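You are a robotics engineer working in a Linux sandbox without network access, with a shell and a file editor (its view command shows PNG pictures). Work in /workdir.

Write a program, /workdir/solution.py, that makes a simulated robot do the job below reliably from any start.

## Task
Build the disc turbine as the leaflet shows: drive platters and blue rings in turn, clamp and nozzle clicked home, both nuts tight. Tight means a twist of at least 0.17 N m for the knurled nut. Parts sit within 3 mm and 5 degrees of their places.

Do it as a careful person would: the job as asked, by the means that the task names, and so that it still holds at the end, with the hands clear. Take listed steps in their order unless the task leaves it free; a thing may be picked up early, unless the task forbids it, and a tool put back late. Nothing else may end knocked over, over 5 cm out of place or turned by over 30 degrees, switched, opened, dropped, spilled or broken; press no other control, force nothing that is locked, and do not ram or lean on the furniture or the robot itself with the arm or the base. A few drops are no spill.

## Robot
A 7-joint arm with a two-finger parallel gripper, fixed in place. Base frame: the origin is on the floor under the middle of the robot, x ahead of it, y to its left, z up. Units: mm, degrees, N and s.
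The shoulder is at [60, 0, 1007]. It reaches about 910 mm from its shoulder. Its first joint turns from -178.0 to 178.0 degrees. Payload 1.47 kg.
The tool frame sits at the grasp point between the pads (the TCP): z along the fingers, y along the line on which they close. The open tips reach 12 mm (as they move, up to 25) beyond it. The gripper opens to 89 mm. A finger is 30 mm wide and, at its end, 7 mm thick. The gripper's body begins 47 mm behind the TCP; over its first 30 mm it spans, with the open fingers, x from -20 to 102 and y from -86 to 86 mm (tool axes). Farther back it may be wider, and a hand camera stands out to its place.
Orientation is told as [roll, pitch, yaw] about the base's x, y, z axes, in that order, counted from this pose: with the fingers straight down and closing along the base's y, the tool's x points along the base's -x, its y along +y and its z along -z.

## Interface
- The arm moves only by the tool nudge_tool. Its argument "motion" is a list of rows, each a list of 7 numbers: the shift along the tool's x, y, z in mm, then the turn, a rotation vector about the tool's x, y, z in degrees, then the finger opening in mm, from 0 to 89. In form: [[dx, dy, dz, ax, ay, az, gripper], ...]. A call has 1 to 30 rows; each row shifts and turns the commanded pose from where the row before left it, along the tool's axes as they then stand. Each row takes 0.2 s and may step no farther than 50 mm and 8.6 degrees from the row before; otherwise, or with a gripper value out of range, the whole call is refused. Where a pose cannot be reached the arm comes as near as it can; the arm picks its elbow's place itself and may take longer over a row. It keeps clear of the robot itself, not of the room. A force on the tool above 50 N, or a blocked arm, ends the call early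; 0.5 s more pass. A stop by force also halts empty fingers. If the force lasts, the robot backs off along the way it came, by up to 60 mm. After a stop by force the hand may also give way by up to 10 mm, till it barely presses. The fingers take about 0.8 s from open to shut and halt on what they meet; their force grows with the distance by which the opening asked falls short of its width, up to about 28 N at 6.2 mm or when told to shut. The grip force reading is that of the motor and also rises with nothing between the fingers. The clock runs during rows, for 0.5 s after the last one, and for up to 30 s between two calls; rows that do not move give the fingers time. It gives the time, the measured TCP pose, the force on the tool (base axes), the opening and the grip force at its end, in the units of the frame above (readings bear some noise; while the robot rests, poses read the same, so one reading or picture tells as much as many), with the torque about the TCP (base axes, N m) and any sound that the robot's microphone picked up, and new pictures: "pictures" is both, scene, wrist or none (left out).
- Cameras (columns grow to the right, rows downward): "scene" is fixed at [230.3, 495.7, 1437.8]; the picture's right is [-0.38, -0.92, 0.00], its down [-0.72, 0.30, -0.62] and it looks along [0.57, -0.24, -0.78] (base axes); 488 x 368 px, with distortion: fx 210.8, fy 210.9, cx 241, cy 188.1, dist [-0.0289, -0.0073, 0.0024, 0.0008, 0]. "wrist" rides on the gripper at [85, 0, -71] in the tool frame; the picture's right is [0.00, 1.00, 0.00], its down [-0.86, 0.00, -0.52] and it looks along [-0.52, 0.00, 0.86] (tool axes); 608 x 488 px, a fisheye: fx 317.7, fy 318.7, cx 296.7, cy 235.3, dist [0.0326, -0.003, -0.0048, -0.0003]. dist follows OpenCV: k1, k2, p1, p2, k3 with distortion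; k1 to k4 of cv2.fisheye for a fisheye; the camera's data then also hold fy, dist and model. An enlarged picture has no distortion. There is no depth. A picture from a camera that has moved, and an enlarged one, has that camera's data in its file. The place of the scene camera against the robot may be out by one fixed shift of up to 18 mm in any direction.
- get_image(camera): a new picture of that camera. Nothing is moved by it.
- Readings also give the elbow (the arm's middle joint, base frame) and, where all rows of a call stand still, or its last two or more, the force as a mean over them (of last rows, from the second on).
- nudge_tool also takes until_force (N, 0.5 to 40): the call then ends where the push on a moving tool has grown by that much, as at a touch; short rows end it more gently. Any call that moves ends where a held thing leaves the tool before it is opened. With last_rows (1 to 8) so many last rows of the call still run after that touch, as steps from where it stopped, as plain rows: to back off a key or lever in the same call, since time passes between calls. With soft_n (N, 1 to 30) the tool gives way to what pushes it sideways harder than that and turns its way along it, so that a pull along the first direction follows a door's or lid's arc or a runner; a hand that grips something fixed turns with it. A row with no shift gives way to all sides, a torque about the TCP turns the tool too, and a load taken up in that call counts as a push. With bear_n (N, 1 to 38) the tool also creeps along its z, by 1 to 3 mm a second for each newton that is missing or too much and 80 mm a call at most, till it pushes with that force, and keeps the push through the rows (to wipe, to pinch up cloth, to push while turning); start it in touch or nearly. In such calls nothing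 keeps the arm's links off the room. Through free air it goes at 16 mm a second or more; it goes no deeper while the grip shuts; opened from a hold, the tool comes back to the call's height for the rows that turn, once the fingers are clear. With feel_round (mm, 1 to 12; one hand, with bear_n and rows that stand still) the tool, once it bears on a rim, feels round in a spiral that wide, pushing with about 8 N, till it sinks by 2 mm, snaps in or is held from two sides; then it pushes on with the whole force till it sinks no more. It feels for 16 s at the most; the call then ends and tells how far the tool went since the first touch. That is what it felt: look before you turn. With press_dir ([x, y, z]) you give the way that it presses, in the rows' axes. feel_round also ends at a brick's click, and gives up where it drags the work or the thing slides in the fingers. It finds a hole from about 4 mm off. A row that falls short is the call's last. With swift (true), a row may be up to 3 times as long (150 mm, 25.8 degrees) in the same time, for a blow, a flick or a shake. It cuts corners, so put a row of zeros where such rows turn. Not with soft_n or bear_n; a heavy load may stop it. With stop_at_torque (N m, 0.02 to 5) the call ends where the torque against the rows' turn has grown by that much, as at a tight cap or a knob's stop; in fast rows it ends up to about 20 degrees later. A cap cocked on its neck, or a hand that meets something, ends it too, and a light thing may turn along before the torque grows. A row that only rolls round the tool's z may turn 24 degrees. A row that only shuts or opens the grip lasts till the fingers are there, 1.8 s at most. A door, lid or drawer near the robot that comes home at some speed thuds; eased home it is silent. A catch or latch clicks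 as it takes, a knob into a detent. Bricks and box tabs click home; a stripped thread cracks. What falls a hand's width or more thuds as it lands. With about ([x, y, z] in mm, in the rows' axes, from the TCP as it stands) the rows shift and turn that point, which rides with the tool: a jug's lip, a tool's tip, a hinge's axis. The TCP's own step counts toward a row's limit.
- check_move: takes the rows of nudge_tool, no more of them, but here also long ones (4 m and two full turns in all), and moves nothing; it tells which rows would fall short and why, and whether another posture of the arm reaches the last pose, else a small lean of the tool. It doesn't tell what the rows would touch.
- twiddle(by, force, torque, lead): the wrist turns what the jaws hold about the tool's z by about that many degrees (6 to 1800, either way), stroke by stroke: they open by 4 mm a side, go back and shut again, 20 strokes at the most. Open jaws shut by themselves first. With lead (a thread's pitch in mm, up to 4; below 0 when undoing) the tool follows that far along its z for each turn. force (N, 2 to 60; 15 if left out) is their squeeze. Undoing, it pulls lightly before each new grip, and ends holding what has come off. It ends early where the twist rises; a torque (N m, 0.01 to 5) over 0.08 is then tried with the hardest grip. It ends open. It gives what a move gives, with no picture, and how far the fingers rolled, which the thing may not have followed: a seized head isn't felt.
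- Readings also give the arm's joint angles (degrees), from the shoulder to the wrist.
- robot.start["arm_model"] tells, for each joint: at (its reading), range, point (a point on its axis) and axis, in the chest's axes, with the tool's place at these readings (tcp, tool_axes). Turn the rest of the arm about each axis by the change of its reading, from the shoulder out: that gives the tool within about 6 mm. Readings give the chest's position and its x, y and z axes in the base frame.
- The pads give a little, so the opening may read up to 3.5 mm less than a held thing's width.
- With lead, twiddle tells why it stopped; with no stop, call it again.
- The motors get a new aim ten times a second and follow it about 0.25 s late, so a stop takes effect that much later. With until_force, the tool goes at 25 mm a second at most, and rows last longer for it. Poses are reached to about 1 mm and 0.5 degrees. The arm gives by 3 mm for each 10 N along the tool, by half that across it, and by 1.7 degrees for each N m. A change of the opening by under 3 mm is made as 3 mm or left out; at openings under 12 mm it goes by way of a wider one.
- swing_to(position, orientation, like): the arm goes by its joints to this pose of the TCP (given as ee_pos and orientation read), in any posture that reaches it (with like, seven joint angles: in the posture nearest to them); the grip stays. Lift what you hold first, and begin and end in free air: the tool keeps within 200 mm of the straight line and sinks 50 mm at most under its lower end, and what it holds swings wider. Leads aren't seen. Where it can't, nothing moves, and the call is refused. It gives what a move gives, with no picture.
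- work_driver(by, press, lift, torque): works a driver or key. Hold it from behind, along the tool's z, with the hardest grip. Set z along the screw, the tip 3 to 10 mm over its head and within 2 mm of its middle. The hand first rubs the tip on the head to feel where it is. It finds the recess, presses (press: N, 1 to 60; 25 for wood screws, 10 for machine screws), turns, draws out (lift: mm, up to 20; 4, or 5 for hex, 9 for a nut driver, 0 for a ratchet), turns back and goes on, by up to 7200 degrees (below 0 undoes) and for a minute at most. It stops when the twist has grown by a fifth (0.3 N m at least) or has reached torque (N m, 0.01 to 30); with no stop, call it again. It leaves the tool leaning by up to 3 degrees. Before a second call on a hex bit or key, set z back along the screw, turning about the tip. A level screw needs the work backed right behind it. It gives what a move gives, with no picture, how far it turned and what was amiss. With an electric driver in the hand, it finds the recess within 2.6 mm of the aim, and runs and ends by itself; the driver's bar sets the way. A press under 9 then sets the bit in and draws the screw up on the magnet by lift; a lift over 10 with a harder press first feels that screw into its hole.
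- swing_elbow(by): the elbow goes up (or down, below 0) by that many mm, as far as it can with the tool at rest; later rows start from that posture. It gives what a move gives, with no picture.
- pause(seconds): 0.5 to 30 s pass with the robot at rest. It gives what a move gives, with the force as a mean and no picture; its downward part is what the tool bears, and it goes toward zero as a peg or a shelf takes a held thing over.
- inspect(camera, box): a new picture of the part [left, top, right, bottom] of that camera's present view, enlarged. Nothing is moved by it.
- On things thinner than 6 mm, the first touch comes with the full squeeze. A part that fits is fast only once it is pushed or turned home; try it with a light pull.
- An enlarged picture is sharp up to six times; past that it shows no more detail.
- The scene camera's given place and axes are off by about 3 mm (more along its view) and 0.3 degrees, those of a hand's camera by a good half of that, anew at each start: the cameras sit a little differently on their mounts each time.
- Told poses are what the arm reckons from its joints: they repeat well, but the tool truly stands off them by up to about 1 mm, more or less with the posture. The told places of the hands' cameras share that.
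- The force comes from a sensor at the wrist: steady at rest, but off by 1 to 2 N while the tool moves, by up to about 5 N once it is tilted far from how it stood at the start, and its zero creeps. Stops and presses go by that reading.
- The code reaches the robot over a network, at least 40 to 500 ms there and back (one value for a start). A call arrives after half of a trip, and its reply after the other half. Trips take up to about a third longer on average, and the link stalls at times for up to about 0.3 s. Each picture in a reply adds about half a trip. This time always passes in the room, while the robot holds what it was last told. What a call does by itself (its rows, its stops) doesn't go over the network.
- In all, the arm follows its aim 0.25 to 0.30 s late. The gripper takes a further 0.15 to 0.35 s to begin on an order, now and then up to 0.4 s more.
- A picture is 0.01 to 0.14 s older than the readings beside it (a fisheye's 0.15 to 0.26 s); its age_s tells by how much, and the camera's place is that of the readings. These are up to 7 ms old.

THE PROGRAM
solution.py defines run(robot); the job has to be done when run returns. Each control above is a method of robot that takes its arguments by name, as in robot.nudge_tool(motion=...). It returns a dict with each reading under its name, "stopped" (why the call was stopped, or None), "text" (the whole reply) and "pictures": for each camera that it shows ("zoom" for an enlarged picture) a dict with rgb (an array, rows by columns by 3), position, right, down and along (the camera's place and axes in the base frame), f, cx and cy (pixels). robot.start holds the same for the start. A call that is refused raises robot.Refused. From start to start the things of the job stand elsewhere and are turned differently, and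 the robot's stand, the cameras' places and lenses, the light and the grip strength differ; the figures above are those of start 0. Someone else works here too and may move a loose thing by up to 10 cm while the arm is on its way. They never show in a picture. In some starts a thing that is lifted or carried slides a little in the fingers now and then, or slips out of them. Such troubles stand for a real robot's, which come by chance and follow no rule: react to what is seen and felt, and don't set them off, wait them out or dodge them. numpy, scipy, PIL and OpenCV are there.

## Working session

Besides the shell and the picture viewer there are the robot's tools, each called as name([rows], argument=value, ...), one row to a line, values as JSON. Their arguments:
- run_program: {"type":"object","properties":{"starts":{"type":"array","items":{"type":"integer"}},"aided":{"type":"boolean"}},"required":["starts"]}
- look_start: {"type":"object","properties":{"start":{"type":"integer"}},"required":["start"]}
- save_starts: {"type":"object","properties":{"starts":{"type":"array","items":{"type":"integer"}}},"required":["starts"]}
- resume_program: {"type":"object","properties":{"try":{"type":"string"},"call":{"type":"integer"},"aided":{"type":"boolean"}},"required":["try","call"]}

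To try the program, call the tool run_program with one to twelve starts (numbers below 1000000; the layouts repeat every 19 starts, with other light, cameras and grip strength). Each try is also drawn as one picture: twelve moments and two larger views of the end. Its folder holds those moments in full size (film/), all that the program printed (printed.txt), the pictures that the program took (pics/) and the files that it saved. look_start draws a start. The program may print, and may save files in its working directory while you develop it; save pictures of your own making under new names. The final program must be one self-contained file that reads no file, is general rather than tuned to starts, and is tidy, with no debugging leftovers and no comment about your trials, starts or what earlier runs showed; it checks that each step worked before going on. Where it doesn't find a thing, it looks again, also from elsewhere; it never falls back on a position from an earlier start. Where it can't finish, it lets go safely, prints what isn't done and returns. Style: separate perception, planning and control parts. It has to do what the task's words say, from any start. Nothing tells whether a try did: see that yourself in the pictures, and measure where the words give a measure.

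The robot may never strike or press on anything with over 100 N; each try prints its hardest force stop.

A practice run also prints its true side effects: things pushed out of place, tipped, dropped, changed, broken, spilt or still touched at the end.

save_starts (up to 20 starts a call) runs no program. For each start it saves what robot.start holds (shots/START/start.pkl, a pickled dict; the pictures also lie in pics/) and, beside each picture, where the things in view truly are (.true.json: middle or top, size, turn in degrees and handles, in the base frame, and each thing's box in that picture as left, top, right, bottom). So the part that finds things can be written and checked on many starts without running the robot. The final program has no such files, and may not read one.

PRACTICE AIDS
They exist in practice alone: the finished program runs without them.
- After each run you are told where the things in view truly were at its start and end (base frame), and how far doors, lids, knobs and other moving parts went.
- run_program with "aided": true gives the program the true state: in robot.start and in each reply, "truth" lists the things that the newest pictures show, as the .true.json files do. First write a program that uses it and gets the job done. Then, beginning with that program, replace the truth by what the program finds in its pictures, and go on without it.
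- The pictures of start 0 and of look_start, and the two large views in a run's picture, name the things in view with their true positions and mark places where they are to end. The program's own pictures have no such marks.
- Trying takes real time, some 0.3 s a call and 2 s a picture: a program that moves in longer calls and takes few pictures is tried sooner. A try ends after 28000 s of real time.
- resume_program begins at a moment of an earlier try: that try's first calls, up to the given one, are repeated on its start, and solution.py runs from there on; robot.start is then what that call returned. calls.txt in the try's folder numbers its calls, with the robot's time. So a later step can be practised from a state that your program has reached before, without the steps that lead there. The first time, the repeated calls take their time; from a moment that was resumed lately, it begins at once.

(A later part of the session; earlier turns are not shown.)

```bash
cd /workdir && ls -la . src dev runs | head -120 && wc -l src/*.py
```

```text
.:
total 108
drwxr-xr-x  8 agent agent  4096 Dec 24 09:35 .
drwxr-xr-x 22 root  root   4096 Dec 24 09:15 ..
drwxr-xr-x  2 agent agent  4096 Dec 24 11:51 dev
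drwxr-xr-x  2 agent agent  4096 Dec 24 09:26 pics
drwxr-xr-x 28 agent agent  4096 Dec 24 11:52 runs
drwxr-xr-x 21 agent agent  4096 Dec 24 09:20 shots
-rw-r--r--  1 agent agent 71518 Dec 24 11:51 solution.py
drwxr-xr-x  2 agent agent  4096 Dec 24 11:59 src
drwxr-xr-x  3 agent agent  4096 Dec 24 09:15 start0
-rw-r--r--  1 agent agent   820 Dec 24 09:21 tab.py

dev:
total 100
drwxr-xr-x 2 agent agent 4096 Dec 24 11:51 .
drwxr-xr-x 8 agent agent 4096 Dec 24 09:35 ..
-rw-r--r-- 1 agent agent 2190 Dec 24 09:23 base.py
-rw-r--r-- 1 agent agent 2104 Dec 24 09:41 col.py
-rw-r--r-- 1 agent agent 2951 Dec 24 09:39 dims.py
-rw-r--r-- 1 agent agent 1008 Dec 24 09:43 draw.py
-rw-r--r-- 1 agent agent  919 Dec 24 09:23 e1.py
-rw-r--r-- 1 agent agent 2268 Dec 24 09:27 e2.py
-rw-r--r-- 1 agent agent  748 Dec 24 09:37 e3.py
-rw-r--r-- 1 agent agent  718 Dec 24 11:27 e4.py
-rw-r--r-- 1 agent agent 2150 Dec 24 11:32 e5.py
-rw-r--r-- 1 agent agent 1495 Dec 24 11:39 e6.py
-rw-r--r-- 1 agent agent  949 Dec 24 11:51 e7.py
-rw-r--r-- 1 agent agent 3460 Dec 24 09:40 geo.py
-rw-r--r-- 1 agent agent 1438 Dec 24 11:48 lib.py
-rwxr-xr-x 1 agent agent  354 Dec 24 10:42 log.sh
-rwxr-xr-x 1 agent agent  266 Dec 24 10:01 mk.sh
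-rw-r--r-- 1 agent agent  592 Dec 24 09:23 mont.py
-rw-r--r-- 1 agent agent  353 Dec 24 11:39 res.py
-rw-r--r-- 1 agent agent 1231 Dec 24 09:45 t2.py
-rw-r--r-- 1 agent agent 1502 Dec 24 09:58 t3.py
-rw-r--r-- 1 agent agent  909 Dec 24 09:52 tcal.py
-rw-r--r-- 1 agent agent 1565 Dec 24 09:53 tleaf.py
-rw-r--r-- 1 agent agent  924 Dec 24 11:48 tsurvey.py
-rw-r--r-- 1 agent agent 3246 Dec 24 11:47 wrap.py

runs:
total 112
drwxr-xr-x 28 agent agent 4096 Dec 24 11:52 .
drwxr-xr-x  8 agent agent 4096 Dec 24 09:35 ..
drwxr-xr-x  3 agent agent 4096 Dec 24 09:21 002_start1
drwxr-xr-x  4 agent agent 4096 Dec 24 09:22 003_start0
drwxr-xr-x  4 agent agent 4096 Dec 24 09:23 004_start0
drwxr-xr-x  4 agent agent 4096 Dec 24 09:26 005_start0
drwxr-xr-x  4 agent agent 4096 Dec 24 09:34 006_start0
drwxr-xr-x  4 agent agent 4096 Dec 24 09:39 007_start0
drwxr-xr-x  4 agent agent 4096 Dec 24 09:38 007_start1
drwxr-xr-x  4 agent agent 4096 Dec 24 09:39 007_start15
drwxr-xr-x  4 agent agent 4096 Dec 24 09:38 007_start17
drwxr-xr-x  4 agent agent 4096 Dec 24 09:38 007_start6
drwxr-xr-x  4 agent agent 4096 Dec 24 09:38 007_start8
drwxr-xr-x  4 agent agent 4096 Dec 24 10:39 008_start0
drwxr-xr-x  4 agent agent 4096 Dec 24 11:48 009_start20
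drwxr-xr-x  4 agent agent 4096 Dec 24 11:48 009_start25
drwxr-xr-x  4 agent agent 4096 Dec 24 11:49 009_start27
drwxr-xr-x  4 agent agent 4096 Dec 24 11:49 009_start32
drwxr-xr-x  4 agent agent 4096 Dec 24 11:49 010_start21
drwxr-xr-x  4 agent agent 4096 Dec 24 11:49 010_start22
drwxr-xr-x  4 agent agent 4096 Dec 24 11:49 010_start23
drwxr-xr-x  4 agent agent 4096 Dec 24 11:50 010_start24
drwxr-xr-x  4 agent agent 4096 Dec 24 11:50 011_start26
drwxr-xr-x  4 agent agent 4096 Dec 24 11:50 011_start28
drwxr-xr-x  4 agent agent 4096 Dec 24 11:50 011_start29
drwxr-xr-x  4 agent agent 4096 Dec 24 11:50 011_start30
drwxr-xr-x  4 agent agent 4096 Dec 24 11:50 012_start28
drwxr-xr-x  4 agent agent 4096 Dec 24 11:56 013_start39

src:
total 96
drwxr-xr-x 2 agent agent  4096 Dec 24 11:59 .
drwxr-xr-x 8 agent agent  4096 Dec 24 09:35 ..
-rw-r--r-- 1 agent agent  2891 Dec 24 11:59 a_head.py
-rw-r--r-- 1 agent agent  7815 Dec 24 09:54 b_solids.py
-rw-r--r-- 1 agent agent  5192 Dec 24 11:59 c_parts.py
-rw-r--r-- 1 agent agent  8190 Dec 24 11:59 d_view.py
-rw-r--r-- 1 agent agent  7810 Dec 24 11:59 e_fit.py
-rw-r--r-- 1 agent agent  9207 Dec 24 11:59 e_map.py
-rw-r--r-- 1 agent agent  2769 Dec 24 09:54 f_eyes.py
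-rw-r--r-- 1 agent agent  9929 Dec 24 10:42 g_plan.py
-rw-r--r-- 1 agent agent  4382 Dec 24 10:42 h_arm.py
-rw-r--r-- 1 agent agent 13619 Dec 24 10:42 i_task.py
  107 src/a_head.py
  165 src/b_solids.py
  109 src/c_parts.py
  152 src/d_view.py
  136 src/e_fit.py
  186 src/e_map.py
   51 src/f_eyes.py
  210 src/g_plan.py
  108 src/h_arm.py
  276 src/i_task.py
 1500 total
```

```bash
cd /workdir && cat src/a_head.py src/b_solids.py src/c_parts.py
```

```text
"""Builds the disc turbine of the leaflet with one arm and its wrist camera.

Order: hub, five platters with four rings between them, clamp, casing, nozzle, cover, two nuts.
Lengths are in mm, angles in degrees, forces in N. Poses are 4 x 4 matrices in the base frame.
"""
from dataclasses import dataclass
from functools import cached_property, lru_cache

import cv2
import numpy as np
from scipy.spatial import cKDTree
from scipy.spatial.transform import Rotation

# ======================================================================================
# Geometry
# ======================================================================================

UP = np.array([0.0, 0.0, 1.0])
LEVEL = np.array([1.0, 1.0, 0.0])
FINGERS_DOWN = np.diag([-1.0, 1.0, -1.0])


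def make_pose(position=(0, 0, 0), axes=None):
    pose = np.eye(4)
    pose[:3, 3] = position
    if axes is not None:
        pose[:3, :3] = axes
    return pose


def turn(vector):
    """Rotation matrix of a rotation vector given in degrees."""
    return Rotation.from_rotvec(np.asarray(vector, float), degrees=True).as_matrix()


def turn_vector(axes):
    return Rotation.from_matrix(axes).as_rotvec(degrees=True)


def upright(x, y, z, yaw=0.0):
    return make_pose((x, y, z), turn((0, 0, yaw)))


def shifted(pose, shift):
    return make_pose(pose[:3, 3] + shift, pose[:3, :3])


def raised(pose, height):
    return shifted(pose, UP * height)


def inverse(pose):
    return make_pose(-pose[:3, :3].T @ pose[:3, 3], pose[:3, :3].T)


def carry(pose, points):
    """Points of a frame, told in the frame in which that frame has the given pose."""
    return np.asarray(points, float) @ pose[:3, :3].T + pose[:3, 3]


def yaw_of(pose):
    return float(np.degrees(np.arctan2(pose[1, 0], pose[0, 0])))


def angle_between(a, b):
    return float(np.degrees(np.arccos(np.clip(unit(a) @ unit(b), -1, 1))))


def angle_about(axis, a, b):
    """The turn about an axis that brings a to b, both being square to it."""
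    return float(np.degrees(np.arctan2(np.cross(a, b) @ axis, a @ b)))


def tilt_of(part):
    return angle_between(part[:3, 2], UP)


def lean_of(tool):
    return angle_between(tool[:3, 2], -UP)


def wrap(angle, period=360.0):
    return (angle + period / 2) % period - period / 2


def heading(angle):
    return np.array([np.cos(np.radians(angle)), np.sin(np.radians(angle)), 0.0])


def unit(vectors):
    return vectors / (np.linalg.norm(vectors, axis=-1, keepdims=True) + 1e-12)


def flat_distance(a, b):
    return float(np.linalg.norm(a[:2, 3] - b[:2, 3]))


def around(span, step):
    return step * np.arange(-int(span / step), int(span / step) + 1)


def grid_of(*axes):
    """All combinations of the values given for shift x, y, z and turn x, y, z."""
    axes = (*axes, *[0.0] * (6 - len(axes)))
    return np.stack(np.meshgrid(*axes, indexing="ij"), -1).reshape(-1, 6).astype(float)


# ======================================================================================
# Shapes of the parts
# ======================================================================================

SKIN = 0.2  # solids are shrunk by this much so that they do not hide their own edges


def slab_span(start, step, low, high):
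    step = np.where(np.abs(step) < 1e-9, 1e-9, step)
    a, b = (low - start) / step, (high - start) / step
    return np.minimum(a, b), np.maximum(a, b)


def line_samples(a, b, spacing):
    a, b = np.asarray(a, float), np.asarray(b, float)
    count = max(1, int(np.linalg.norm(b - a) / spacing))
    along = (np.arange(count)[:, None] + 0.5) / count
    return a + along * (b - a), np.tile(unit(b - a), (count, 1))


class Tube:
    """An upright cylinder, with a bore and a chamfered top edge if given."""

    def __init__(self, radius, low, high, bore=0.0, at=(0.0, 0.0), chamfer=0.0):
        self.radius, self.low, self.high = radius, low, high
        self.bore, self.at, self.chamfer = bore, np.array(at, float), chamfer

    def edges(self, spacing):
        """Yields the points of each edge, their tangents, and whether it is a chamfer's edge."""
        rims = [(self.radius, self.low, False), (self.radius, self.high - self.chamfer, self.chamfer > 0)]
        if self.chamfer:
            rims.append((self.radius - self.chamfer, self.high, True))
        if self.bore:
            rims += [(self.bore, self.low, False), (self.bore, self.high, False)]
        for radius, z, bevel in rims:
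            angle = np.linspace(0, 2 * np.pi, 4 * max(4, round(1.57 * round(radius) / spacing)), False)
            radial = np.c_[np.cos(angle), np.sin(angle), 0 * angle]
            yield radial * radius + (*self.at, z), np.cross(UP, radial), bevel

    def outline(self, eye, spacing):
        """Yields the two lines along which the wall turns away from the eye."""
        to_eye = eye[:2] - self.at
        distance = np.linalg.norm(to_eye)
        if distance > self.radius * 1.1 and self.high - self.low > 4.5:
            for side in (-1, 1):
                angle = np.arctan2(to_eye[1], to_eye[0]) + side * np.arccos(self.radius / distance)
                foot = self.at + self.radius * np.array([np.cos(angle), np.sin(angle)])
                yield line_samples((*foot, self.low), (*foot, self.high - self.chamfer), spacing)

    def contains(self, points):
        radius = np.linalg.norm(points[:, :2] - self.at, axis=1)
        return ((radius < self.radius) & (radius >= self.bore)
                & (points[:, 2] > self.low) & (points[:, 2] < self.high))

    def blocks(self, points, rays):
        """Which of the unit rays from the points run through this solid."""
        start, step = points[:, :2] - self.at, rays[:, :2]
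        square = (step * step).sum(1) + 1e-12
        middle = -(start * step).sum(1) / square
        miss = ((start + middle[:, None] * step) ** 2).sum(1)

        def half_chord(radius):
            return np.sqrt(np.maximum(radius ** 2 - miss, 0) / square)

        hole = half_chord(self.bore + SKIN) if self.bore else 0.0
        hit = np.zeros(len(points), bool)
        for radius, high in {(self.radius, self.high - self.chamfer), (self.radius - self.chamfer, self.high)}:
            enter, leave = slab_span(points[:, 2], rays[:, 2], self.low, high - SKIN)
            chord = half_chord(radius - SKIN)
            enter = np.maximum(np.maximum(enter, middle - chord), 0)
            leave = np.minimum(leave, middle + chord)
            hit |= (leave > enter) & ((enter < middle - hole) | (leave > middle + hole))
        return hit


class Prism:
    """An upright prism over a convex polygon whose corners run counter-clockwise."""

    def __init__(self, corners, low, high, chamfer=0.0):
        self.corners, self.low, self.high, self.chamfer = np.array(corners, float), low, high, chamfer
        sides = unit(np.roll(self.corners, -1, 0) - self.corners)
        self.normals = np.c_[sides[:, 1], -sides[:, 0]]
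        self.offsets = (self.normals * self.corners).sum(1)

    def edges(self, spacing):
        shoulder = self.high - self.chamfer
        rims = [(self.corners, self.low, False), (self.corners, shoulder, self.chamfer > 0)]
        if self.chamfer:
            mitre = self.normals + np.roll(self.normals, 1, 0)
            mitre /= (mitre * self.normals).sum(1, keepdims=True)
            rims.append((self.corners - self.chamfer * mitre, self.high, True))
        for corners, z, bevel in rims:
            for a, b in zip(corners, np.roll(corners, -1, 0)):
                yield *line_samples((*a, z), (*b, z), spacing), bevel
        for corner in self.corners:
            yield *line_samples((*corner, self.low), (*corner, shoulder), spacing), False

    def outline(self, eye, spacing):
        return ()

    def contains(self, points):
        return ((points[:, :2] @ self.normals.T < self.offsets).all(1)
                & (points[:, 2] > self.low) & (points[:, 2] < self.high))

    def blocks(self, points, rays):
        enter, leave = slab_span(points[:, 2], rays[:, 2], self.low, self.high - self.chamfer / 2 - SKIN)
        side_in, side_out = slab_span(points[:, :2] @ self.normals.T, rays[:, :2] @ self.normals.T,
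                                      -1e6, self.offsets - SKIN)
        return np.minimum(leave, side_out.min(1)) > np.maximum(np.maximum(enter, side_in.max(1)), 0)


def block(x0, x1, y0, y1, low, high, chamfer=0.0):
    return Prism([(x0, y0), (x1, y0), (x1, y1), (x0, y1)], low, high, chamfer)


def hexagon(across_flats, low, high, chamfer):
    return Prism([heading(60 * k)[:2] * across_flats / np.sqrt(3) for k in range(6)], low, high, chamfer)


class Shape:
    """Solids in a part's own frame, whose origin is the middle of its underside."""

    def __init__(self, solids, clear=(), spacing=1.0):
        self.opaque, self.solids, self.spacing = list(solids), [*solids, *clear], spacing
        points, tangents = [], []
        for solid in self.solids:
            for rim, tangent, bevel in solid.edges(spacing):
                real = bevel | self.has_edge(rim, tangent)
                points.append(rim[real])
                tangents.append(tangent[real])
        self.points, self.tangents = np.vstack(points), np.vstack(tangents)
        self.height = float(self.points[:, 2].max())
        self.radius = float(np.linalg.norm(self.points[:, :2], axis=1).max())

    def contains(self, points):
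        return np.any([solid.contains(points) for solid in self.solids], 0)

    @cached_property
    def skin(self):
        """Points all over the shape, for keeping the hand clear of it."""
        low, high = self.points.min(0), self.points.max(0)
        grid = grid_of(*(np.arange(b - 0.5, a, -3.0) for a, b in zip(low, high)))[:, :3]
        return np.vstack([self.points[::3], grid[self.contains(grid)]])

    def has_edge(self, points, tangents):
        """False where an edge of one solid lies inside another one or flush with it."""
        side = unit(np.cross(tangents, (1e-3, 2e-3, 1.0)))
        other = np.cross(tangents, side)
        angles = np.radians(np.arange(7.5, 360, 15))
        filled = np.mean([self.contains(points + 0.3 * (np.cos(a) * side + np.sin(a) * other)) for a in angles], 0)
        return (np.abs(filled - 0.5) > 0.1) & (filled < 0.95)

    def hides(self, points, eye):
        rays = unit(eye - points)
        return np.any([solid.blocks(points, rays) for solid in self.opaque], 0)

    def visible_edges(self, eye):
        lines = [(self.points, self.tangents)]
        for solid in self.solids:
            lines += solid.outline(eye, self.spacing)
        points, tangents = (np.vstack(column) for column in zip(*lines))
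        seen = ~self.hides(points, eye)
        return points[seen], tangents[seen]


BENCH_HEIGHT = 740.0  # nominal; measured by touch before any part is picked up
PLATE_TOP, COLLAR_TOP, SPINDLE_TOP, STUD_TOP = 15.3, 18.8, 52.5, 78.3
STUD_X, INLET_Y = 52.0, -51.0
FLANGE_TOP, HUB_SHOULDER, HUB_TOP = 4.0, 31.5, 37.5
CASING_TOP, INLET_TOP, SPIGOT_LENGTH, COVER_THICKNESS = 44.7, 45.1, 8.5, 6.0
WIDEST_OPENING = 89.0


def ears(radius, web, height):
    return [solid for side in (-1, 1) for solid in (
        Tube(radius, 0, height, 3.6, at=(side * STUD_X, 0)),
        block(42 * side - 4, 42 * side + 4, -web, web, 0, height))]


@dataclass(frozen=True, eq=False)
class Kind:
    """What is known of one sort of part."""
    name: str
    count: int
    shape: Shape
    colour: str               # of the round face by which it is spotted
    face: tuple               # middle of that face
    face_radii: tuple
    width: float = 0.0        # between the fingers
    waist: float = 0.0        # height over its underside at which it is gripped
    tips: float = 0.0         # height down to which the finger tips may reach
    period: float = 0.0       # turn after which it looks the same; 0 if it is round
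    grip_yaws: tuple = ()     # turns of the hand against the part; any if there are none
    ground: str = "bench"     # colour round its face
    rest: float = 0.0         # height over the bench at which it waits
    likeness: float = 0.45    # score from which an enlarged picture is taken to show it
    steady: float = 45.0      # tilt from which it still drops back onto its underside

    @property
    def reversible(self):
        return len(self.shape.solids) == 1


BASE = Kind("base", 1, Shape(
    [block(-79.9, 79.9, -54.95, 54.95, 3.8, 13.7), Tube(10.6, PLATE_TOP, COLLAR_TOP),
     Tube(2.97, COLLAR_TOP, SPINDLE_TOP, chamfer=1.0),
     *(Tube(2.97, PLATE_TOP, STUD_TOP, at=(x, 0), chamfer=1.0) for x in (-STUD_X, STUD_X))], spacing=1.5),
    "brass", (0, 0, COLLAR_TOP), (0, 10.6), period=180, ground="grey", likeness=0.3)
HUB = Kind("hub", 1, Shape(
    [Tube(16.95, 0, FLANGE_TOP, 3.3), Tube(12.1, FLANGE_TOP, HUB_SHOULDER, 3.3, chamfer=1.8),
     Tube(7.0, HUB_SHOULDER, HUB_TOP, 3.3, chamfer=1.2)]),
    "steel", (0, 0, 6), (0, 16), width=24.2, waist=29.0, tips=10.0, steady=26)
PLATTER = Kind("platter", 5, Shape([Tube(32.47, 0, 1.55, 12.52)]),
               "grey", (0, 0, 1.5), (12.5, 32.5), width=65.0, waist=0.8, tips=-4.3, ground="wood", rest=21.0)
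RING = Kind("ring", 4, Shape([Tube(16.97, 0, 4.0, 13.0)]),
            "blue", (0, 0, 3.5), (13, 17), width=34.0, waist=2.0, tips=-1.2, ground="wood", rest=18.0)
CLAMP = Kind("clamp", 1, Shape([Tube(16.46, 0, 3.4, 13.0), Tube(16.46, 3.4, 9.0, 7.35)]),
             "red", (0, 0, 7), (7.3, 16.5), width=33.0, waist=5.0, tips=1.4)
CASING = Kind("casing", 1, Shape(
    [block(-8.9, 8.9, -58.9, -39.3, 0, 38.8), Tube(8.0, 38.8, INLET_TOP, 5.9, at=(0, INLET_Y))],
    clear=[Tube(39.95, 0, CASING_TOP, 35.0), *ears(9.0, 6.0, CASING_TOP)], spacing=2.0),
    "brass", (0, INLET_Y + 1, 30), (0, 10), width=80.0, waist=33.0, tips=22.0,
    period=360, grip_yaws=(45, 135, 225, 315), likeness=0.27)
NOZZLE = Kind("nozzle", 1, Shape(
    [Tube(4.3, 0, SPIGOT_LENGTH), hexagon(14.0, SPIGOT_LENGTH, 17.5, 0.9), Tube(3.4, 17.5, 31.5, 2.15),
     Tube(4.3, 23.0, 23.5, 3.0), Tube(4.3, 27.5, 28.0, 3.0)], spacing=0.7),
    "brass", (0, 0, 17), (0, 7.5), width=14.0, waist=16.0, tips=9.8,
    period=60, grip_yaws=tuple(range(0, 360, 60)), likeness=0.36, steady=6)
COVER = Kind("cover", 1, Shape(
    [Tube(39.95, 0, COVER_THICKNESS, 9.9), Tube(15.0, COVER_THICKNESS, 22.0, 9.9),
     *ears(9.95, 7.0, COVER_THICKNESS)], spacing=1.5),
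    "dark", (0, 0, 6), (0, 40), width=30.0, waist=17.0, tips=8.5, period=180, likeness=0.4)
NUT = Kind("nut", 2, Shape([Tube(6.2, 0, 10.0, 3.35), Tube(11.68, 10.0, 21.0, 3.35)], spacing=0.8),
           "brass", (0, 0, 18), (0, 11.7), width=23.4, waist=15.5, tips=10.0, steady=11)
KINDS = (BASE, CASING, COVER, PLATTER, RING, CLAMP, HUB, NUT, NOZZLE)


@dataclass(eq=False)
class Thing:
    kind: Kind
    pose: np.ndarray
    score: float = 0.0

    @property
    def face(self):
        return carry(self.pose, self.kind.face)

    @property
    def waist(self):
        return carry(self.pose, (0, 0, self.kind.waist))

    @property
    def heights(self):
        """Of its lowest and its highest point."""
        heights = carry(self.pose, self.kind.shape.points)[:, 2]
        return heights.min(), heights.max()


def tip_reach(opening):
    """How far the finger tips stand out beyond the TCP: the fingers swing on 55 mm links."""
    return float(np.sqrt(55.0 ** 2 - (35.5 - (WIDEST_OPENING - opening) / 2) ** 2) - 29.7)


@lru_cache(maxsize=None)
def hand_shape(opening):
    """Fingers, links and body of the gripper in the tool frame."""
    tip, solids = tip_reach(opening), [block(-40, 40, -62, 62, -130, -50)]
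    for side in (-1, 1):
        for half, inner, outer, back, front in ((16, 0, 10, 48, -0.7), (18, 0, 24, 62, 48), (22, -8, 46, 90, 60)):
            span = sorted(side * (opening / 2 - 0.5 + y) for y in (inner, outer))
            solids.append(block(-half, half, *span, tip - back, tip - front))
    return Shape(solids, spacing=5.0)
```

```bash
cd /workdir && cat src/d_view.py src/e_fit.py
```

```text
# ======================================================================================
# Perception
# ======================================================================================

DIRECTIONS = 12


def told_camera(picture):
    axes = np.column_stack([picture["right"], picture["down"], picture["along"]])
    return make_pose(picture["position"], Rotation.from_matrix(axes).as_matrix())


class View:
    """One wrist picture, the pose of its camera and the shapes known to stand in its way."""

    def __init__(self, rgb, focal, centre, fisheye, camera, blockers):
        self.rgb, self.focal, self.centre, self.fisheye = rgb, focal, centre, fisheye
        self.camera, self.blockers = camera, list(blockers)
        tone = cv2.GaussianBlur(rgb.astype(np.float32), (0, 0), 0.8)
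        self.slope_x = cv2.Sobel(tone, cv2.CV_32F, 1, 0, scale=0.125)
        self.slope_y = cv2.Sobel(tone, cv2.CV_32F, 0, 1, scale=0.125)
        self.grain = float(np.median(np.linalg.norm(self.slope_x[::2, ::2], axis=2))) + 0.3

    @classmethod
    def of(cls, picture, mount_error, blockers):
        return cls(np.asarray(picture["rgb"], np.uint8),
                   np.array([picture["f"], picture.get("fy", picture["f"])], float),
                   np.array([picture["cx"], picture["cy"]], float),
                   np.array(picture["dist"], float) if picture.get("model") == "fisheye" else None,
                   told_camera(picture) @ mount_error, blockers)

    def reduced(self, point, pixels_per_mm):
        """The same view with at most the given resolution at a point."""
        factor = pixels_per_mm / self.pixels_per_mm(point)
        if factor > 0.85:
            return self
        rgb = cv2.resize(self.rgb, None, fx=factor, fy=factor, interpolation=cv2.INTER_AREA)
        return View(rgb, self.focal * factor, (self.centre + 0.5) * factor - 0.5, self.fisheye,
                    self.camera, self.blockers)

    @property
    def eye(self):
        return self.camera[:3, 3]

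    def bend(self, angle):
        """Distance from the picture's centre, in focal lengths, of a ray at this angle (radians)."""
        if self.fisheye is None:
            return np.tan(np.minimum(angle, 1.5))
        return angle * np.polyval([*self.fisheye[::-1], 1.0], np.minimum(angle, 1.3) ** 2)

    def project(self, points):
        local = carry(inverse(self.camera), points)
        off_axis = np.hypot(local[..., 0], local[..., 1]) + 1e-9
        spread = self.bend(np.arctan2(off_axis, local[..., 2])) / off_axis
        return self.centre + self.focal * local[..., :2] * spread[..., None]

    def rays(self, pixels):
        flat = (pixels - self.centre) / self.focal
        angles = np.linspace(0, 1.4, 300)
        angle = np.interp(np.linalg.norm(flat, axis=1), self.bend(angles), angles)
        return np.c_[unit(flat) * np.sin(angle)[:, None], np.cos(angle)] @ self.camera[:3, :3].T

    def shows(self, pixels, margin=4):
        rows, columns = self.rgb.shape[:2]
        inside = ((pixels >= margin) & (pixels <= (columns - 1 - margin, rows - 1 - margin))).all(-1)
        if self.fisheye is not None:
            inside &= np.linalg.norm((pixels - self.centre) / self.focal, axis=-1) < 1.05
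        return inside

    def unblocked(self, points, blockers=()):
        seen = np.ones(len(points), bool)
        for shape, pose in (*self.blockers, *blockers):
            back = inverse(pose)
            seen &= ~shape.hides(carry(back, points), carry(back, self.eye))
        return seen

    @cached_property
    def open_area(self):
        """1 for each pixel that looks past the hand, else 0."""
        rows, columns = self.rgb.shape[:2]
        grid = np.stack(np.meshgrid(np.arange(2, columns, 4), np.arange(2, rows, 4)), -1)
        pixels = grid.reshape(-1, 2)
        free = self.shows(pixels, 1) & self.unblocked(self.eye + 400 * self.rays(pixels))
        free = cv2.erode(free.reshape(grid.shape[:2]).astype(np.float32), np.ones((3, 3)))
        return cv2.resize(free, (columns, rows))

    def pixels_per_mm(self, point):
        step = self.project(point + np.vstack([np.zeros(3), self.camera[:3, 0]]))
        return float(np.linalg.norm(step[1] - step[0]))

    def edges_of(self, shape, pose, blockers=()):
        """The edge points of a shape that this picture shows, their pixels and the edges' normals."""
        points, tangents = shape.visible_edges(carry(inverse(pose), self.eye))
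        points, tangents = carry(pose, points), tangents @ pose[:3, :3].T
        pixels = self.project(points)
        run = self.project(points + 0.1 * tangents) - pixels
        keep = self.shows(pixels) & self.unblocked(points, blockers)
        keep &= np.linalg.norm(run, axis=1) > 0.025 * self.pixels_per_mm(pose[:3, 3])
        return points[keep], pixels[keep], unit(np.c_[-run[:, 1], run[:, 0]])[keep]

    def contrast(self, pixels, normals):
        """Colour change across and along edges, at a grid of pixels with one row for each normal."""
        grid = pixels.astype(np.float32)
        slope_x = cv2.remap(self.slope_x, grid, None, cv2.INTER_LINEAR)
        slope_y = cv2.remap(self.slope_y, grid, None, cv2.INTER_LINEAR)
        nx, ny = (normals[:, k, None, None].astype(np.float32) for k in (0, 1))
        across, along = slope_x * nx + slope_y * ny, slope_y * nx - slope_x * ny
        return (np.sqrt(np.einsum("ijk,ijk->ij", across, across)),
                np.sqrt(np.einsum("ijk,ijk->ij", along, along)))

    def edge_strength(self, pixels, normals):
        """From 0 to 1: how plainly an edge with the given normal runs through each pixel."""
        across, along = self.contrast(pixels, normals)
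        return across ** 2 / (across ** 2 + (3.0 * along) ** 2 + (2.5 * self.grain) ** 2)

    @cached_property
    def edge_maps(self):
        """The strength of the edges near each pixel, in one map for each direction of their normals."""
        maps = []
        for nx, ny, _ in map(heading, np.arange(DIRECTIONS) * 180 / DIRECTIONS):
            across = np.linalg.norm(self.slope_x * nx + self.slope_y * ny, axis=2)
            along = np.linalg.norm(self.slope_y * nx - self.slope_x * ny, axis=2)
            strength = across ** 2 / (across ** 2 + (2.5 * along) ** 2 + (2.5 * self.grain) ** 2)
            maps.append(strength.astype(np.float32))
        return maps

    def response(self, shape, pose, pivot, pixels):
        """How well the edges of a shape would fit if its pivot lay on each of the pixels."""
        points, tangents = shape.visible_edges(carry(inverse(pose), self.eye))
        ends = self.project(carry(pose, np.stack([points, points + 0.1 * tangents])[:, ::1 + len(points) // 140]))
        run = ends[1] - ends[0]
        directions = np.rint(np.arctan2(run[:, 0], -run[:, 1]) / np.pi * DIRECTIONS).astype(int) % DIRECTIONS
        corner, size = pixels.min(0), np.ptp(pixels, axis=0) + 1
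        middles = np.rint(ends[0] - self.project(pivot)) + corner + (size - 1) / 2
        total = sum(cv2.getRectSubPix(self.edge_maps[direction], size.tolist(), middle.tolist())
                    for direction, middle in zip(directions, middles))
        return total[pixels[:, 1] - corner[1], pixels[:, 0] - corner[0]] / len(middles)

    def nearest_edges(self, pixels, normals, reach):
        """Distance along each normal to the likeliest edge within reach, and a weight for it."""
        steps = np.linspace(-reach, reach, 2 * int(np.ceil(reach / 0.5)) + 1)
        grid = pixels[:, None] + steps[None, :, None] * normals[:, None]
        across = cv2.blur(self.contrast(grid, normals)[0], (3, 1))
        strength = self.edge_strength(grid, normals)[:, 1:-1]
        before, here, after = across[:, :-2], across[:, 1:-1], across[:, 2:]
        merit = ((here >= before) & (here > after)) * strength * np.sqrt(here)
        best = np.arange(len(pixels)), (merit * np.exp(-1.5 * (steps[1:-1] / reach) ** 2)).argmax(1)
        bend = np.minimum(before[best] - 2 * here[best] + after[best], -1e-9)
        fraction = np.clip(0.5 * (before[best] - after[best]) / bend, -0.5, 0.5)
        return steps[1:-1][best[1]] + fraction * (steps[1] - steps[0]), strength[best] * (merit[best] > 0)


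ON_BENCH, NEARBY, ANYHOW = (5, 5, 1.0, 0.02, 0.02, 10), (5, 5, 0.5, 1, 1, 10), (9, 9, 9, 20, 20, 20)


class Matcher:
    """Lays the edges of one shape onto the edges in some views."""

    def __init__(self, views, shape, blockers=(), pivot=None, axes=np.eye(3)):
        """Poses are changed by shifts along the axes and by turns about them at the part's pivot."""
        self.views, self.shape, self.blockers, self.axes = list(views), shape, list(blockers), axes
        self.pivot = np.array((0, 0, shape.height / 2) if pivot is None else pivot, float)

    def reduced(self, pose, pixels_per_mm):
        views = [view.reduced(carry(pose, self.pivot), pixels_per_mm) for view in self.views]
        return Matcher(views, self.shape, self.blockers, self.pivot, self.axes)

    def changed(self, pose, change):
        pivot, rotation = carry(pose, self.pivot), turn(self.axes @ change[3:])
        return make_pose(pivot + self.axes @ change[:3] + rotation @ (pose[:3, 3] - pivot), rotation @ pose[:3, :3])

    def change_between(self, start, end):
        return np.r_[(carry(end, self.pivot) - carry(start, self.pivot)) @ self.axes,
                     turn_vector(end[:3, :3] @ start[:3, :3].T) @ self.axes]

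    def score(self, pose):
        """From 0 to 1: the share of the shape's visible edges that the views bear out."""
        found = []
        for view in self.views:
            _, pixels, normals = view.edges_of(self.shape, pose, self.blockers)
            if len(pixels):
                play = max(0.8, 0.25 * view.pixels_per_mm(carry(pose, self.pivot)))
                offset, weight = view.nearest_edges(pixels, normals, 2.5 * play)
                found.extend(weight * np.exp(-0.5 * (offset / play) ** 2))
        return float(np.sum(found) / max(len(found), 0.15 * len(self.shape.points)))

    def scan(self, pose, changes, keep=1):
        """The best of many small changes of a pose, as pairs of merit and pose."""
        pivot = carry(pose, self.pivot)
        rotations, shifts = turn(changes[:, 3:] @ self.axes.T), changes[:, :3] @ self.axes.T
        total, count = np.zeros(len(changes)), 10
        for view in self.views:
            points, _, normals = view.edges_of(self.shape, pose, self.blockers)
            if len(points):
                every = 1 + len(points) // 250
                moved = np.einsum("cij,pj->pci", rotations, points[::every] - pivot) + pivot + shifts
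                total += view.edge_strength(view.project(moved), normals[::every]).sum(0)
                count += len(moved)
        best = []
        for _ in range(keep):
            index = total.argmax()
            best.append((total[index] / count, self.changed(pose, changes[index])))
            total[np.linalg.norm((changes - changes[index]) * (1, 1, 1, 0.2, 0.2, 0.2), axis=1) < 2.1] = -1
        return best

    def equations(self, view, pose, reach):
        """Edge points, the directions in which they should move, by how many mm, and weights."""
        points, pixels, normals = view.edges_of(self.shape, pose, self.blockers)
        if not len(points):
            return points, points, np.zeros(0), np.zeros(0)
        scale = view.pixels_per_mm(carry(pose, self.pivot))
        reach = max(1.5, reach * scale)
        offset, weight = view.nearest_edges(pixels, normals, reach)
        pull = np.stack([((view.project(points + 0.01 * axis) - pixels) * normals).sum(1) for axis in np.eye(3)], 1)
        noise = np.hypot(1.0 / scale, 0.25)
        return points, pull * 100 / scale, offset / scale, weight / (1 + (3 * offset / reach) ** 2) / noise ** 2

    def leverage(self, points, pull, pose):
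        moment = np.cross(points - carry(pose, self.pivot), pull)
        return np.c_[pull @ self.axes, np.radians(moment @ self.axes)]

    def refine(self, pose, slack, reaches=(1.5, 1.0, 0.7, 0.5, 0.35), expected=None):
        """Least-squares fit; slack tells how far each of the six values may stray from the expected pose."""
        expected = pose if expected is None else expected
        stiffness = np.diag(1.0 / np.square(slack))
        for reach in reaches:
            left, right = stiffness.copy(), stiffness @ self.change_between(pose, expected)
            for view in self.views:
                points, pull, offset, weight = self.equations(view, pose, reach)
                rows = self.leverage(points, pull, pose)
                left += rows.T @ (rows * weight[:, None])
                right += rows.T @ (offset * weight)
            pose = self.changed(pose, np.linalg.solve(left, right))
        return pose

    def best_of(self, poses, slack, **options):
        """Refines each pose and gives the best with its score."""
        fits = [self.refine(pose, slack, **options) for pose in poses]
        return max(((pose, self.score(pose)) for pose in fits), key=lambda fit: fit[1])

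    def best_fit(self, guesses, changes, slack, keep=1, tries=3, resolution=1.3):
        """Scans round each guess, refines the most promising poses and gives the best with its score."""
        coarse = self.reduced(guesses[0], resolution)
        leads = [lead for guess in guesses for lead in coarse.scan(guess, changes, keep)]
        leads.sort(key=lambda lead: -lead[0])
        return self.best_of([pose for _, pose in leads[:tries]], slack)

    def best_attitude(self, attitudes, places, cell, tries=24):
        """The best pose, with its score, among those with one of the attitudes and the pivot on one of the places."""
        def posed(place, axes):
            return make_pose(place - axes @ self.pivot, axes)

        middle = places.mean(0)
        coarse, finer = (self.reduced(posed(middle, attitudes[0]), fineness / cell) for fineness in (1, 2))
        pixels = [np.rint(view.project(places)).astype(int) for view in coarse.views]
        leads = []
        for axes in attitudes:
            merit = np.prod([view.response(self.shape, posed(middle, axes), middle, at)
                             for view, at in zip(coarse.views, pixels)], 0)
            leads.append((merit.max(), posed(places[merit.argmax()], axes)))
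        leads.sort(key=lambda lead: -lead[0])
        poses = [finer.refine(pose, ANYHOW, cell * np.array([2.5, 2, 1.5, 1, 1])) for _, pose in leads[:tries]]
        return self.best_of(sorted(poses, key=finer.score)[-6:], ANYHOW)


def calibrate_camera(views, sightings, bench):
    """The error of the camera's mount and the base's pose, from sightings of the base from several sides."""
    matcher, told = Matcher(views, BASE.shape), [view.camera for view in views]
    rows = np.vstack([np.c_[np.eye(3)[:, :2], -camera[:3, :3]] for camera in told])
    seen = np.concatenate([pose[:3, 3] - UP * bench for pose in sightings])
    x, y, *shift = np.linalg.lstsq(rows, seen, rcond=None)[0]
    base_pose, error = upright(x, y, bench, yaw_of(sightings[0])), np.r_[shift, 0, 0, 0]
    stiffness = np.diag(1.0 / np.square([20, 20, 0.001, 0.003, 0.003, 10, 2, 2, 2, 0.08, 0.08, 0.08]))
    for reach in (1.5, 1.0, 0.7, 0.5, 0.5):
        left, right = stiffness.copy(), stiffness @ np.r_[np.zeros(6), -error]
        for view, camera in zip(views, told):
            view.camera = camera @ make_pose(error[:3], turn(error[3:]))
            points, pull, offset, weight = matcher.equations(view, base_pose, reach)
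            axes = view.camera[:3, :3]
            rows = np.c_[matcher.leverage(points, pull, base_pose),
                         -pull @ axes, -np.radians(np.cross(points - view.eye, pull) @ axes)]
            left += rows.T @ (rows * weight[:, None])
            right += rows.T @ (offset * weight)
        change = np.linalg.solve(left, right)
        base_pose, error = matcher.changed(base_pose, change[:6]), error + change[6:]
    return make_pose(error[:3], turn(error[3:])), base_pose
```

```bash
cd /workdir && cat src/e_map.py src/f_eyes.py
```

```text
def body_colour(view):
    """The colour of the gripper's white body, which fills the foot of a whole wrist picture."""
    patch = view.rgb[-len(view.rgb) // 12:].reshape(-1, 3).astype(float)
    return np.median(patch[patch[:, 1] >= np.median(patch[:, 1])], 0)


def white_of(views):
    colours = np.array([body_colour(view) for view in views])
    return np.median(colours / colours[:, 1:2], 0)


def ramp(values, zero, one):
    return np.clip((values - zero) / (one - zero), 0, 1)


def colour_layer(view, colour, white):
    """From 0 to 1 for each pixel: how well it matches the named colour."""
    red, green, blue = cv2.split(np.log(view.rgb.astype(np.float32) / white.astype(np.float32) + 4))
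    if colour == "red":
        return ramp(red - green, 0.3, 0.6) * ramp(green - blue, 0.5, 0.3)
    if colour == "blue":
        return ramp(blue - red, 0.1, 0.45)
    if colour == "brass":
        return ramp(green - blue - 0.5 * (red - green), 0.17, 0.38) * ramp(red - green, 0.5, 0.35)
    if colour == "grey":
        return ramp(red - blue, 0.2, -0.02)
    shade = np.float32(np.log(body_colour(view)[1] + 4)) - green
    if colour == "shade":
        return shade
    if colour == "dark":
        return ramp(shade, 0.1, 0.7) * ramp(np.abs(red - blue), 0.45, 0.25)
    if colour == "steel":
        return np.maximum(ramp(red - blue, 0.14, 0.02), ramp(shade, 0.1, 0.5) * ramp(red - blue, 0.4, 0.25))
    warmth = cv2.blur(red - blue, (3, 3))
    if colour == "wood":
        return ramp(warmth, 0.04, 0.14) * ramp(shade, 1.1, 0.8)
    return ramp(warmth, 0.04, 0.09) * ramp(warmth, 0.3, 0.24) * ramp(shade, 0.8, 0.5)


def alike(kind, other):
    return kind.colour == other.colour or {kind.colour, other.colour} <= {"grey", "steel", "dark"}


class TopView:
    """Colour maps of level planes, put together from whole wrist pictures."""
    CELL, COARSE = 2.0, 4
    CORNER, SIZE = np.array([-240.0, -960.0]), (1280, 1920)  # covers the reach of the arm

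    def __init__(self, views, white):
        self.views, self.white, self.layers = views, white, {}
        size = np.array(self.SIZE) / (self.CELL * self.COARSE)
        nodes = np.stack(np.meshgrid(np.arange(size[0]), np.arange(size[1])), -1)
        self.nodes = self.CORNER + self.CELL * (self.COARSE * (nodes + 0.5) - 0.5)

    def layer(self, colour, height):
        key = colour, round(height)
        if key not in self.layers:
            points = np.dstack([self.nodes, np.full(self.nodes.shape[:2], height)])
            total = weights = 0.0
            for view in self.views:
                steepness = np.maximum(unit(view.eye - points)[..., 2] - 0.45, 0) ** 2
                maps = cv2.resize(np.dstack([view.project(points), steepness]).astype(np.float32), None,
                                  fx=self.COARSE, fy=self.COARSE)
                pixels = np.ascontiguousarray(maps[..., :2])
                weight = maps[..., 2] * cv2.remap(view.open_area, pixels, None, cv2.INTER_LINEAR)
                image = cv2.blur(colour_layer(view, colour, self.white), (3, 3))
                total = total + weight * cv2.remap(image, pixels, None, cv2.INTER_LINEAR)
                weights = weights + weight
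            self.layers[key] = total / (weights + 1e-5)
        return self.layers[key]

    def read(self, layer, points):
        cells = np.rint((np.asarray(points)[..., :2] - self.CORNER) / self.CELL).astype(int)
        cells = np.clip(cells, 0, np.array(layer.shape[::-1]) - 1)
        return layer[cells[..., 1], cells[..., 0]]

    def annulus(self, inner, outer):
        """A filter that gives the mean between two radii."""
        radius = np.hypot(*np.meshgrid(around(outer, self.CELL), around(outer, self.CELL)))
        inside = ((radius >= inner) & (radius <= outer)).astype(np.float32)
        return inside / inside.sum()

    def mean(self, layer, inner, outer):
        return cv2.filter2D(layer, -1, self.annulus(inner, outer))

    def blank(self, layer, point, radius):
        cell = np.rint((point[:2] - self.CORNER) / self.CELL).astype(int)
        cv2.circle(layer, cell.tolist(), int(radius / self.CELL), 0, -1)

    def peaks(self, merit, height, apart, least, most):
        """Yields the highest points of a map with their values."""
        for _ in range(most):
            _, best, _, cell = cv2.minMaxLoc(merit)
            if best < least:
                return
            point = np.array([*(self.CORNER + self.CELL * np.array(cell)), height])
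            yield point, best
            self.blank(merit, point, apart)

    def spots(self, kind, height, most):
        """Middles of the rings or discs that stand out from their ground most like the kind's face."""
        inner, outer = kind.face_radii
        ground = self.layer(kind.ground, height)
        contrast = (2 * self.layer(kind.colour, height) - ground) / 3
        if kind.ground == "bench":  # wider patches, such as the floor beyond the bench's edge, do not count
            contrast = cv2.morphologyEx(contrast, cv2.MORPH_TOPHAT, np.uint8(self.annulus(0, outer + 14) > 0))
        merit = self.mean(contrast, inner, outer) - self.mean(contrast, outer + 4, outer + 13)
        merit *= ramp(self.mean(ground, outer + 4, outer + 13), 0.1, 0.4)
        return self.peaks(merit, height, outer + 8, 0.2, most)

    def changes(self, kind, height, earlier, known):
        """Places that have changed since an earlier top view and now have the kind's colour."""
        colour, outer = self.layer(kind.colour, height), kind.face_radii[1]
        changed = np.maximum(ramp(np.abs(self.layer("shade", height) - earlier.layer("shade", height)), 0.1, 0.3),
                             ramp(colour - earlier.layer(kind.colour, height), 0.1, 0.5))
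        evidence = changed * (0.15 + colour)
        for thing in known:
            self.blank(evidence, thing.face, thing.kind.face_radii[1] * alike(thing.kind, kind))
        return self.peaks(self.mean(evidence, 0, outer), height, outer + 15, 0.15, 4)

    def views_of(self, point, most=3):
        """The views that show a point best."""
        def quality(view):
            pixel = view.project(point)
            if not view.shows(pixel, 12):
                return 0.0
            return view.open_area[int(pixel[1]), int(pixel[0])] / np.linalg.norm(view.eye - point)

        ranked = sorted(self.views, key=quality, reverse=True)[:most]
        return [view for view in ranked if quality(view) > 0.7 * quality(ranked[0])]


class BenchMap:
    """Where the bench is bare, and where large foreign things such as leaflets stand behind the kit."""

    def __init__(self, top, height, known, shoulder):
        self.top, self.height = top, height
        self.bare = top.layer("bench", height)
        self.clearing = cv2.distanceTransform(np.uint8(cv2.blur(self.bare, (7, 7)) > 0.55), cv2.DIST_L2, 3) * top.CELL
        foreign = cv2.morphologyEx(np.uint8(cv2.blur(self.bare, (5, 5)) < 0.8), cv2.MORPH_CLOSE, np.ones((5, 5)))
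        top.blank(foreign, shoulder, 530)
        for thing in known:
            top.blank(foreign, thing.pose[:3, 3], thing.kind.shape.radius + (50 if thing.kind is PLATTER else 8))
        foreign = cv2.morphologyEx(foreign, cv2.MORPH_OPEN, np.uint8(top.annulus(0, 45) > 0))
        self.depth = cv2.distanceTransform(foreign, cv2.DIST_L2, 3) * top.CELL

    def clutter(self, points):
        return 1.0 - self.top.read(self.bare, points)

    def elbow_room(self, points):
        """How far the bare bench stretches round each point."""
        return self.top.read(self.clearing, points)

    def overhang(self, points):
        """How far each point reaches over a large foreign thing."""
        return self.top.read(self.depth, points)


def occupies(thing, point):
    """Whether a point lies over the face by which a thing was spotted."""
    return np.linalg.norm((thing.face - point)[:2]) < thing.kind.face_radii[1] + 6


def blockers_near(point, things):
    return [(thing.kind.shape, thing.pose) for thing in things if np.linalg.norm(thing.pose[:2, 3] - point[:2]) < 150]


def find_things(top, kind, bench, known=()):
    """Candidates for a kind of part that stand clear of the known things, the likeliest first."""
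    yaws = np.arange(0, max(kind.period, 1), 20 if kind is NOZZLE else 12)
    shifts, turns = (around(3, 1.5), around(4, 2)) if len(yaws) > 3 else (around(6, 1), 0)
    changes, found = grid_of(shifts, shifts, 0, 0, 0, turns), []
    for point, merit in top.spots(kind, bench + kind.rest + kind.face[2], kind.count + 15):
        views = top.views_of(point)
        if views and not any(occupies(thing, point) for thing in known):
            guesses = [make_pose(point, turn((0, 0, yaw))) @ make_pose(np.negative(kind.face)) for yaw in yaws]
            matcher = Matcher(views, kind.shape, blockers_near(point, known), kind.face)
            pose, score = matcher.best_fit(guesses, changes, ON_BENCH, tries=2)
            found.append(Thing(kind, pose, score * min(merit / 0.6, 1.0)))
    distinct = []
    for thing in sorted(found, key=lambda thing: -thing.score):
        if not any(occupies(other, thing.face) for other in distinct):
            distinct.append(thing)
    return distinct


class Eyes:
    """Takes pictures with the wrist camera and measures things in them."""

    def __init__(self, robot, arm):
        self.robot, self.arm = robot, arm
        self.lens = View.of(robot.start["pictures"]["wrist"], np.eye(4), [])
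        self.mount = inverse(arm.pose) @ self.lens.camera
        self.mount_error = np.eye(4)

    def view_of(self, picture):
        return View.of(picture, self.mount_error, [(hand_shape(round(self.arm.width)), self.arm.pose)])

    def whole(self):
        return self.view_of(self.robot.get_image(camera="wrist")["pictures"]["wrist"])

    def enlarged(self, shape, pose, margin=8.0):
        """An enlarged view of the place where a shape is expected."""
        self.lens.camera = self.arm.pose @ self.mount
        pixels = self.lens.project(carry(pose, shape.points))
        size = np.array(self.lens.rgb.shape[1::-1])
        half = np.ptp(pixels, axis=0).max() / 2 + margin * self.lens.pixels_per_mm(pose[:3, 3])
        half = np.clip(half, 40, 0.42 * size.min())
        middle = np.clip((pixels.min(0) + pixels.max(0)) / 2, half, size - half)
        box = [int(value) for value in (*(middle - half), *(middle + half))]
        return self.view_of(self.robot.inspect(camera="wrist", box=box)["pictures"]["zoom"])

    def measure(self, thing, others, view=None, span=5.0, slack=ON_BENCH):
        """A standing thing as a new picture shows it, if it is within span of where it was."""
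        view = view or self.enlarged(thing.kind.shape, thing.pose, span + 3)
        view = view.reduced(thing.pose[:3, 3], 6.0)
        turns = around(2.0, 1.0) if thing.kind.period > 90 else around(30, 10) if thing.kind.period else [0]
        guesses = [thing.pose @ upright(0, 0, 0, yaw) for yaw in turns]
        matcher = Matcher([view], thing.kind.shape, blockers_near(thing, others))
        return Thing(thing.kind, *matcher.best_fit(guesses, grid_of(around(span, 1), around(span, 1)), slack, keep=2))

    def measure_held(self, kind, hold):
        """The part between the fingers, given the pose in the tool frame that it last had."""
        tool = self.arm.pose
        expected = tool @ hold
        view = self.enlarged(kind.shape, expected).reduced(expected[:3, 3], 6.0)
        matcher = Matcher([view], kind.shape, pivot=(0, 0, max(kind.tips, 0) + 1), axes=tool[:3, :3])
        spin = 3.0 if kind.period else 0.01
        changes = grid_of(around(4, 1), around(1, 1), around(4, 1), 0, around(6, 3), around(spin, 1.5))
        return Thing(kind, *matcher.best_fit([expected], changes, (2, 1, 0.5, 0.5, 2, spin), keep=3))


def blockers_near(thing, others):
    return [(other.kind.shape, other.pose) for other in others
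            if other is not thing and flat_distance(other.pose, thing.pose) < 150]
```

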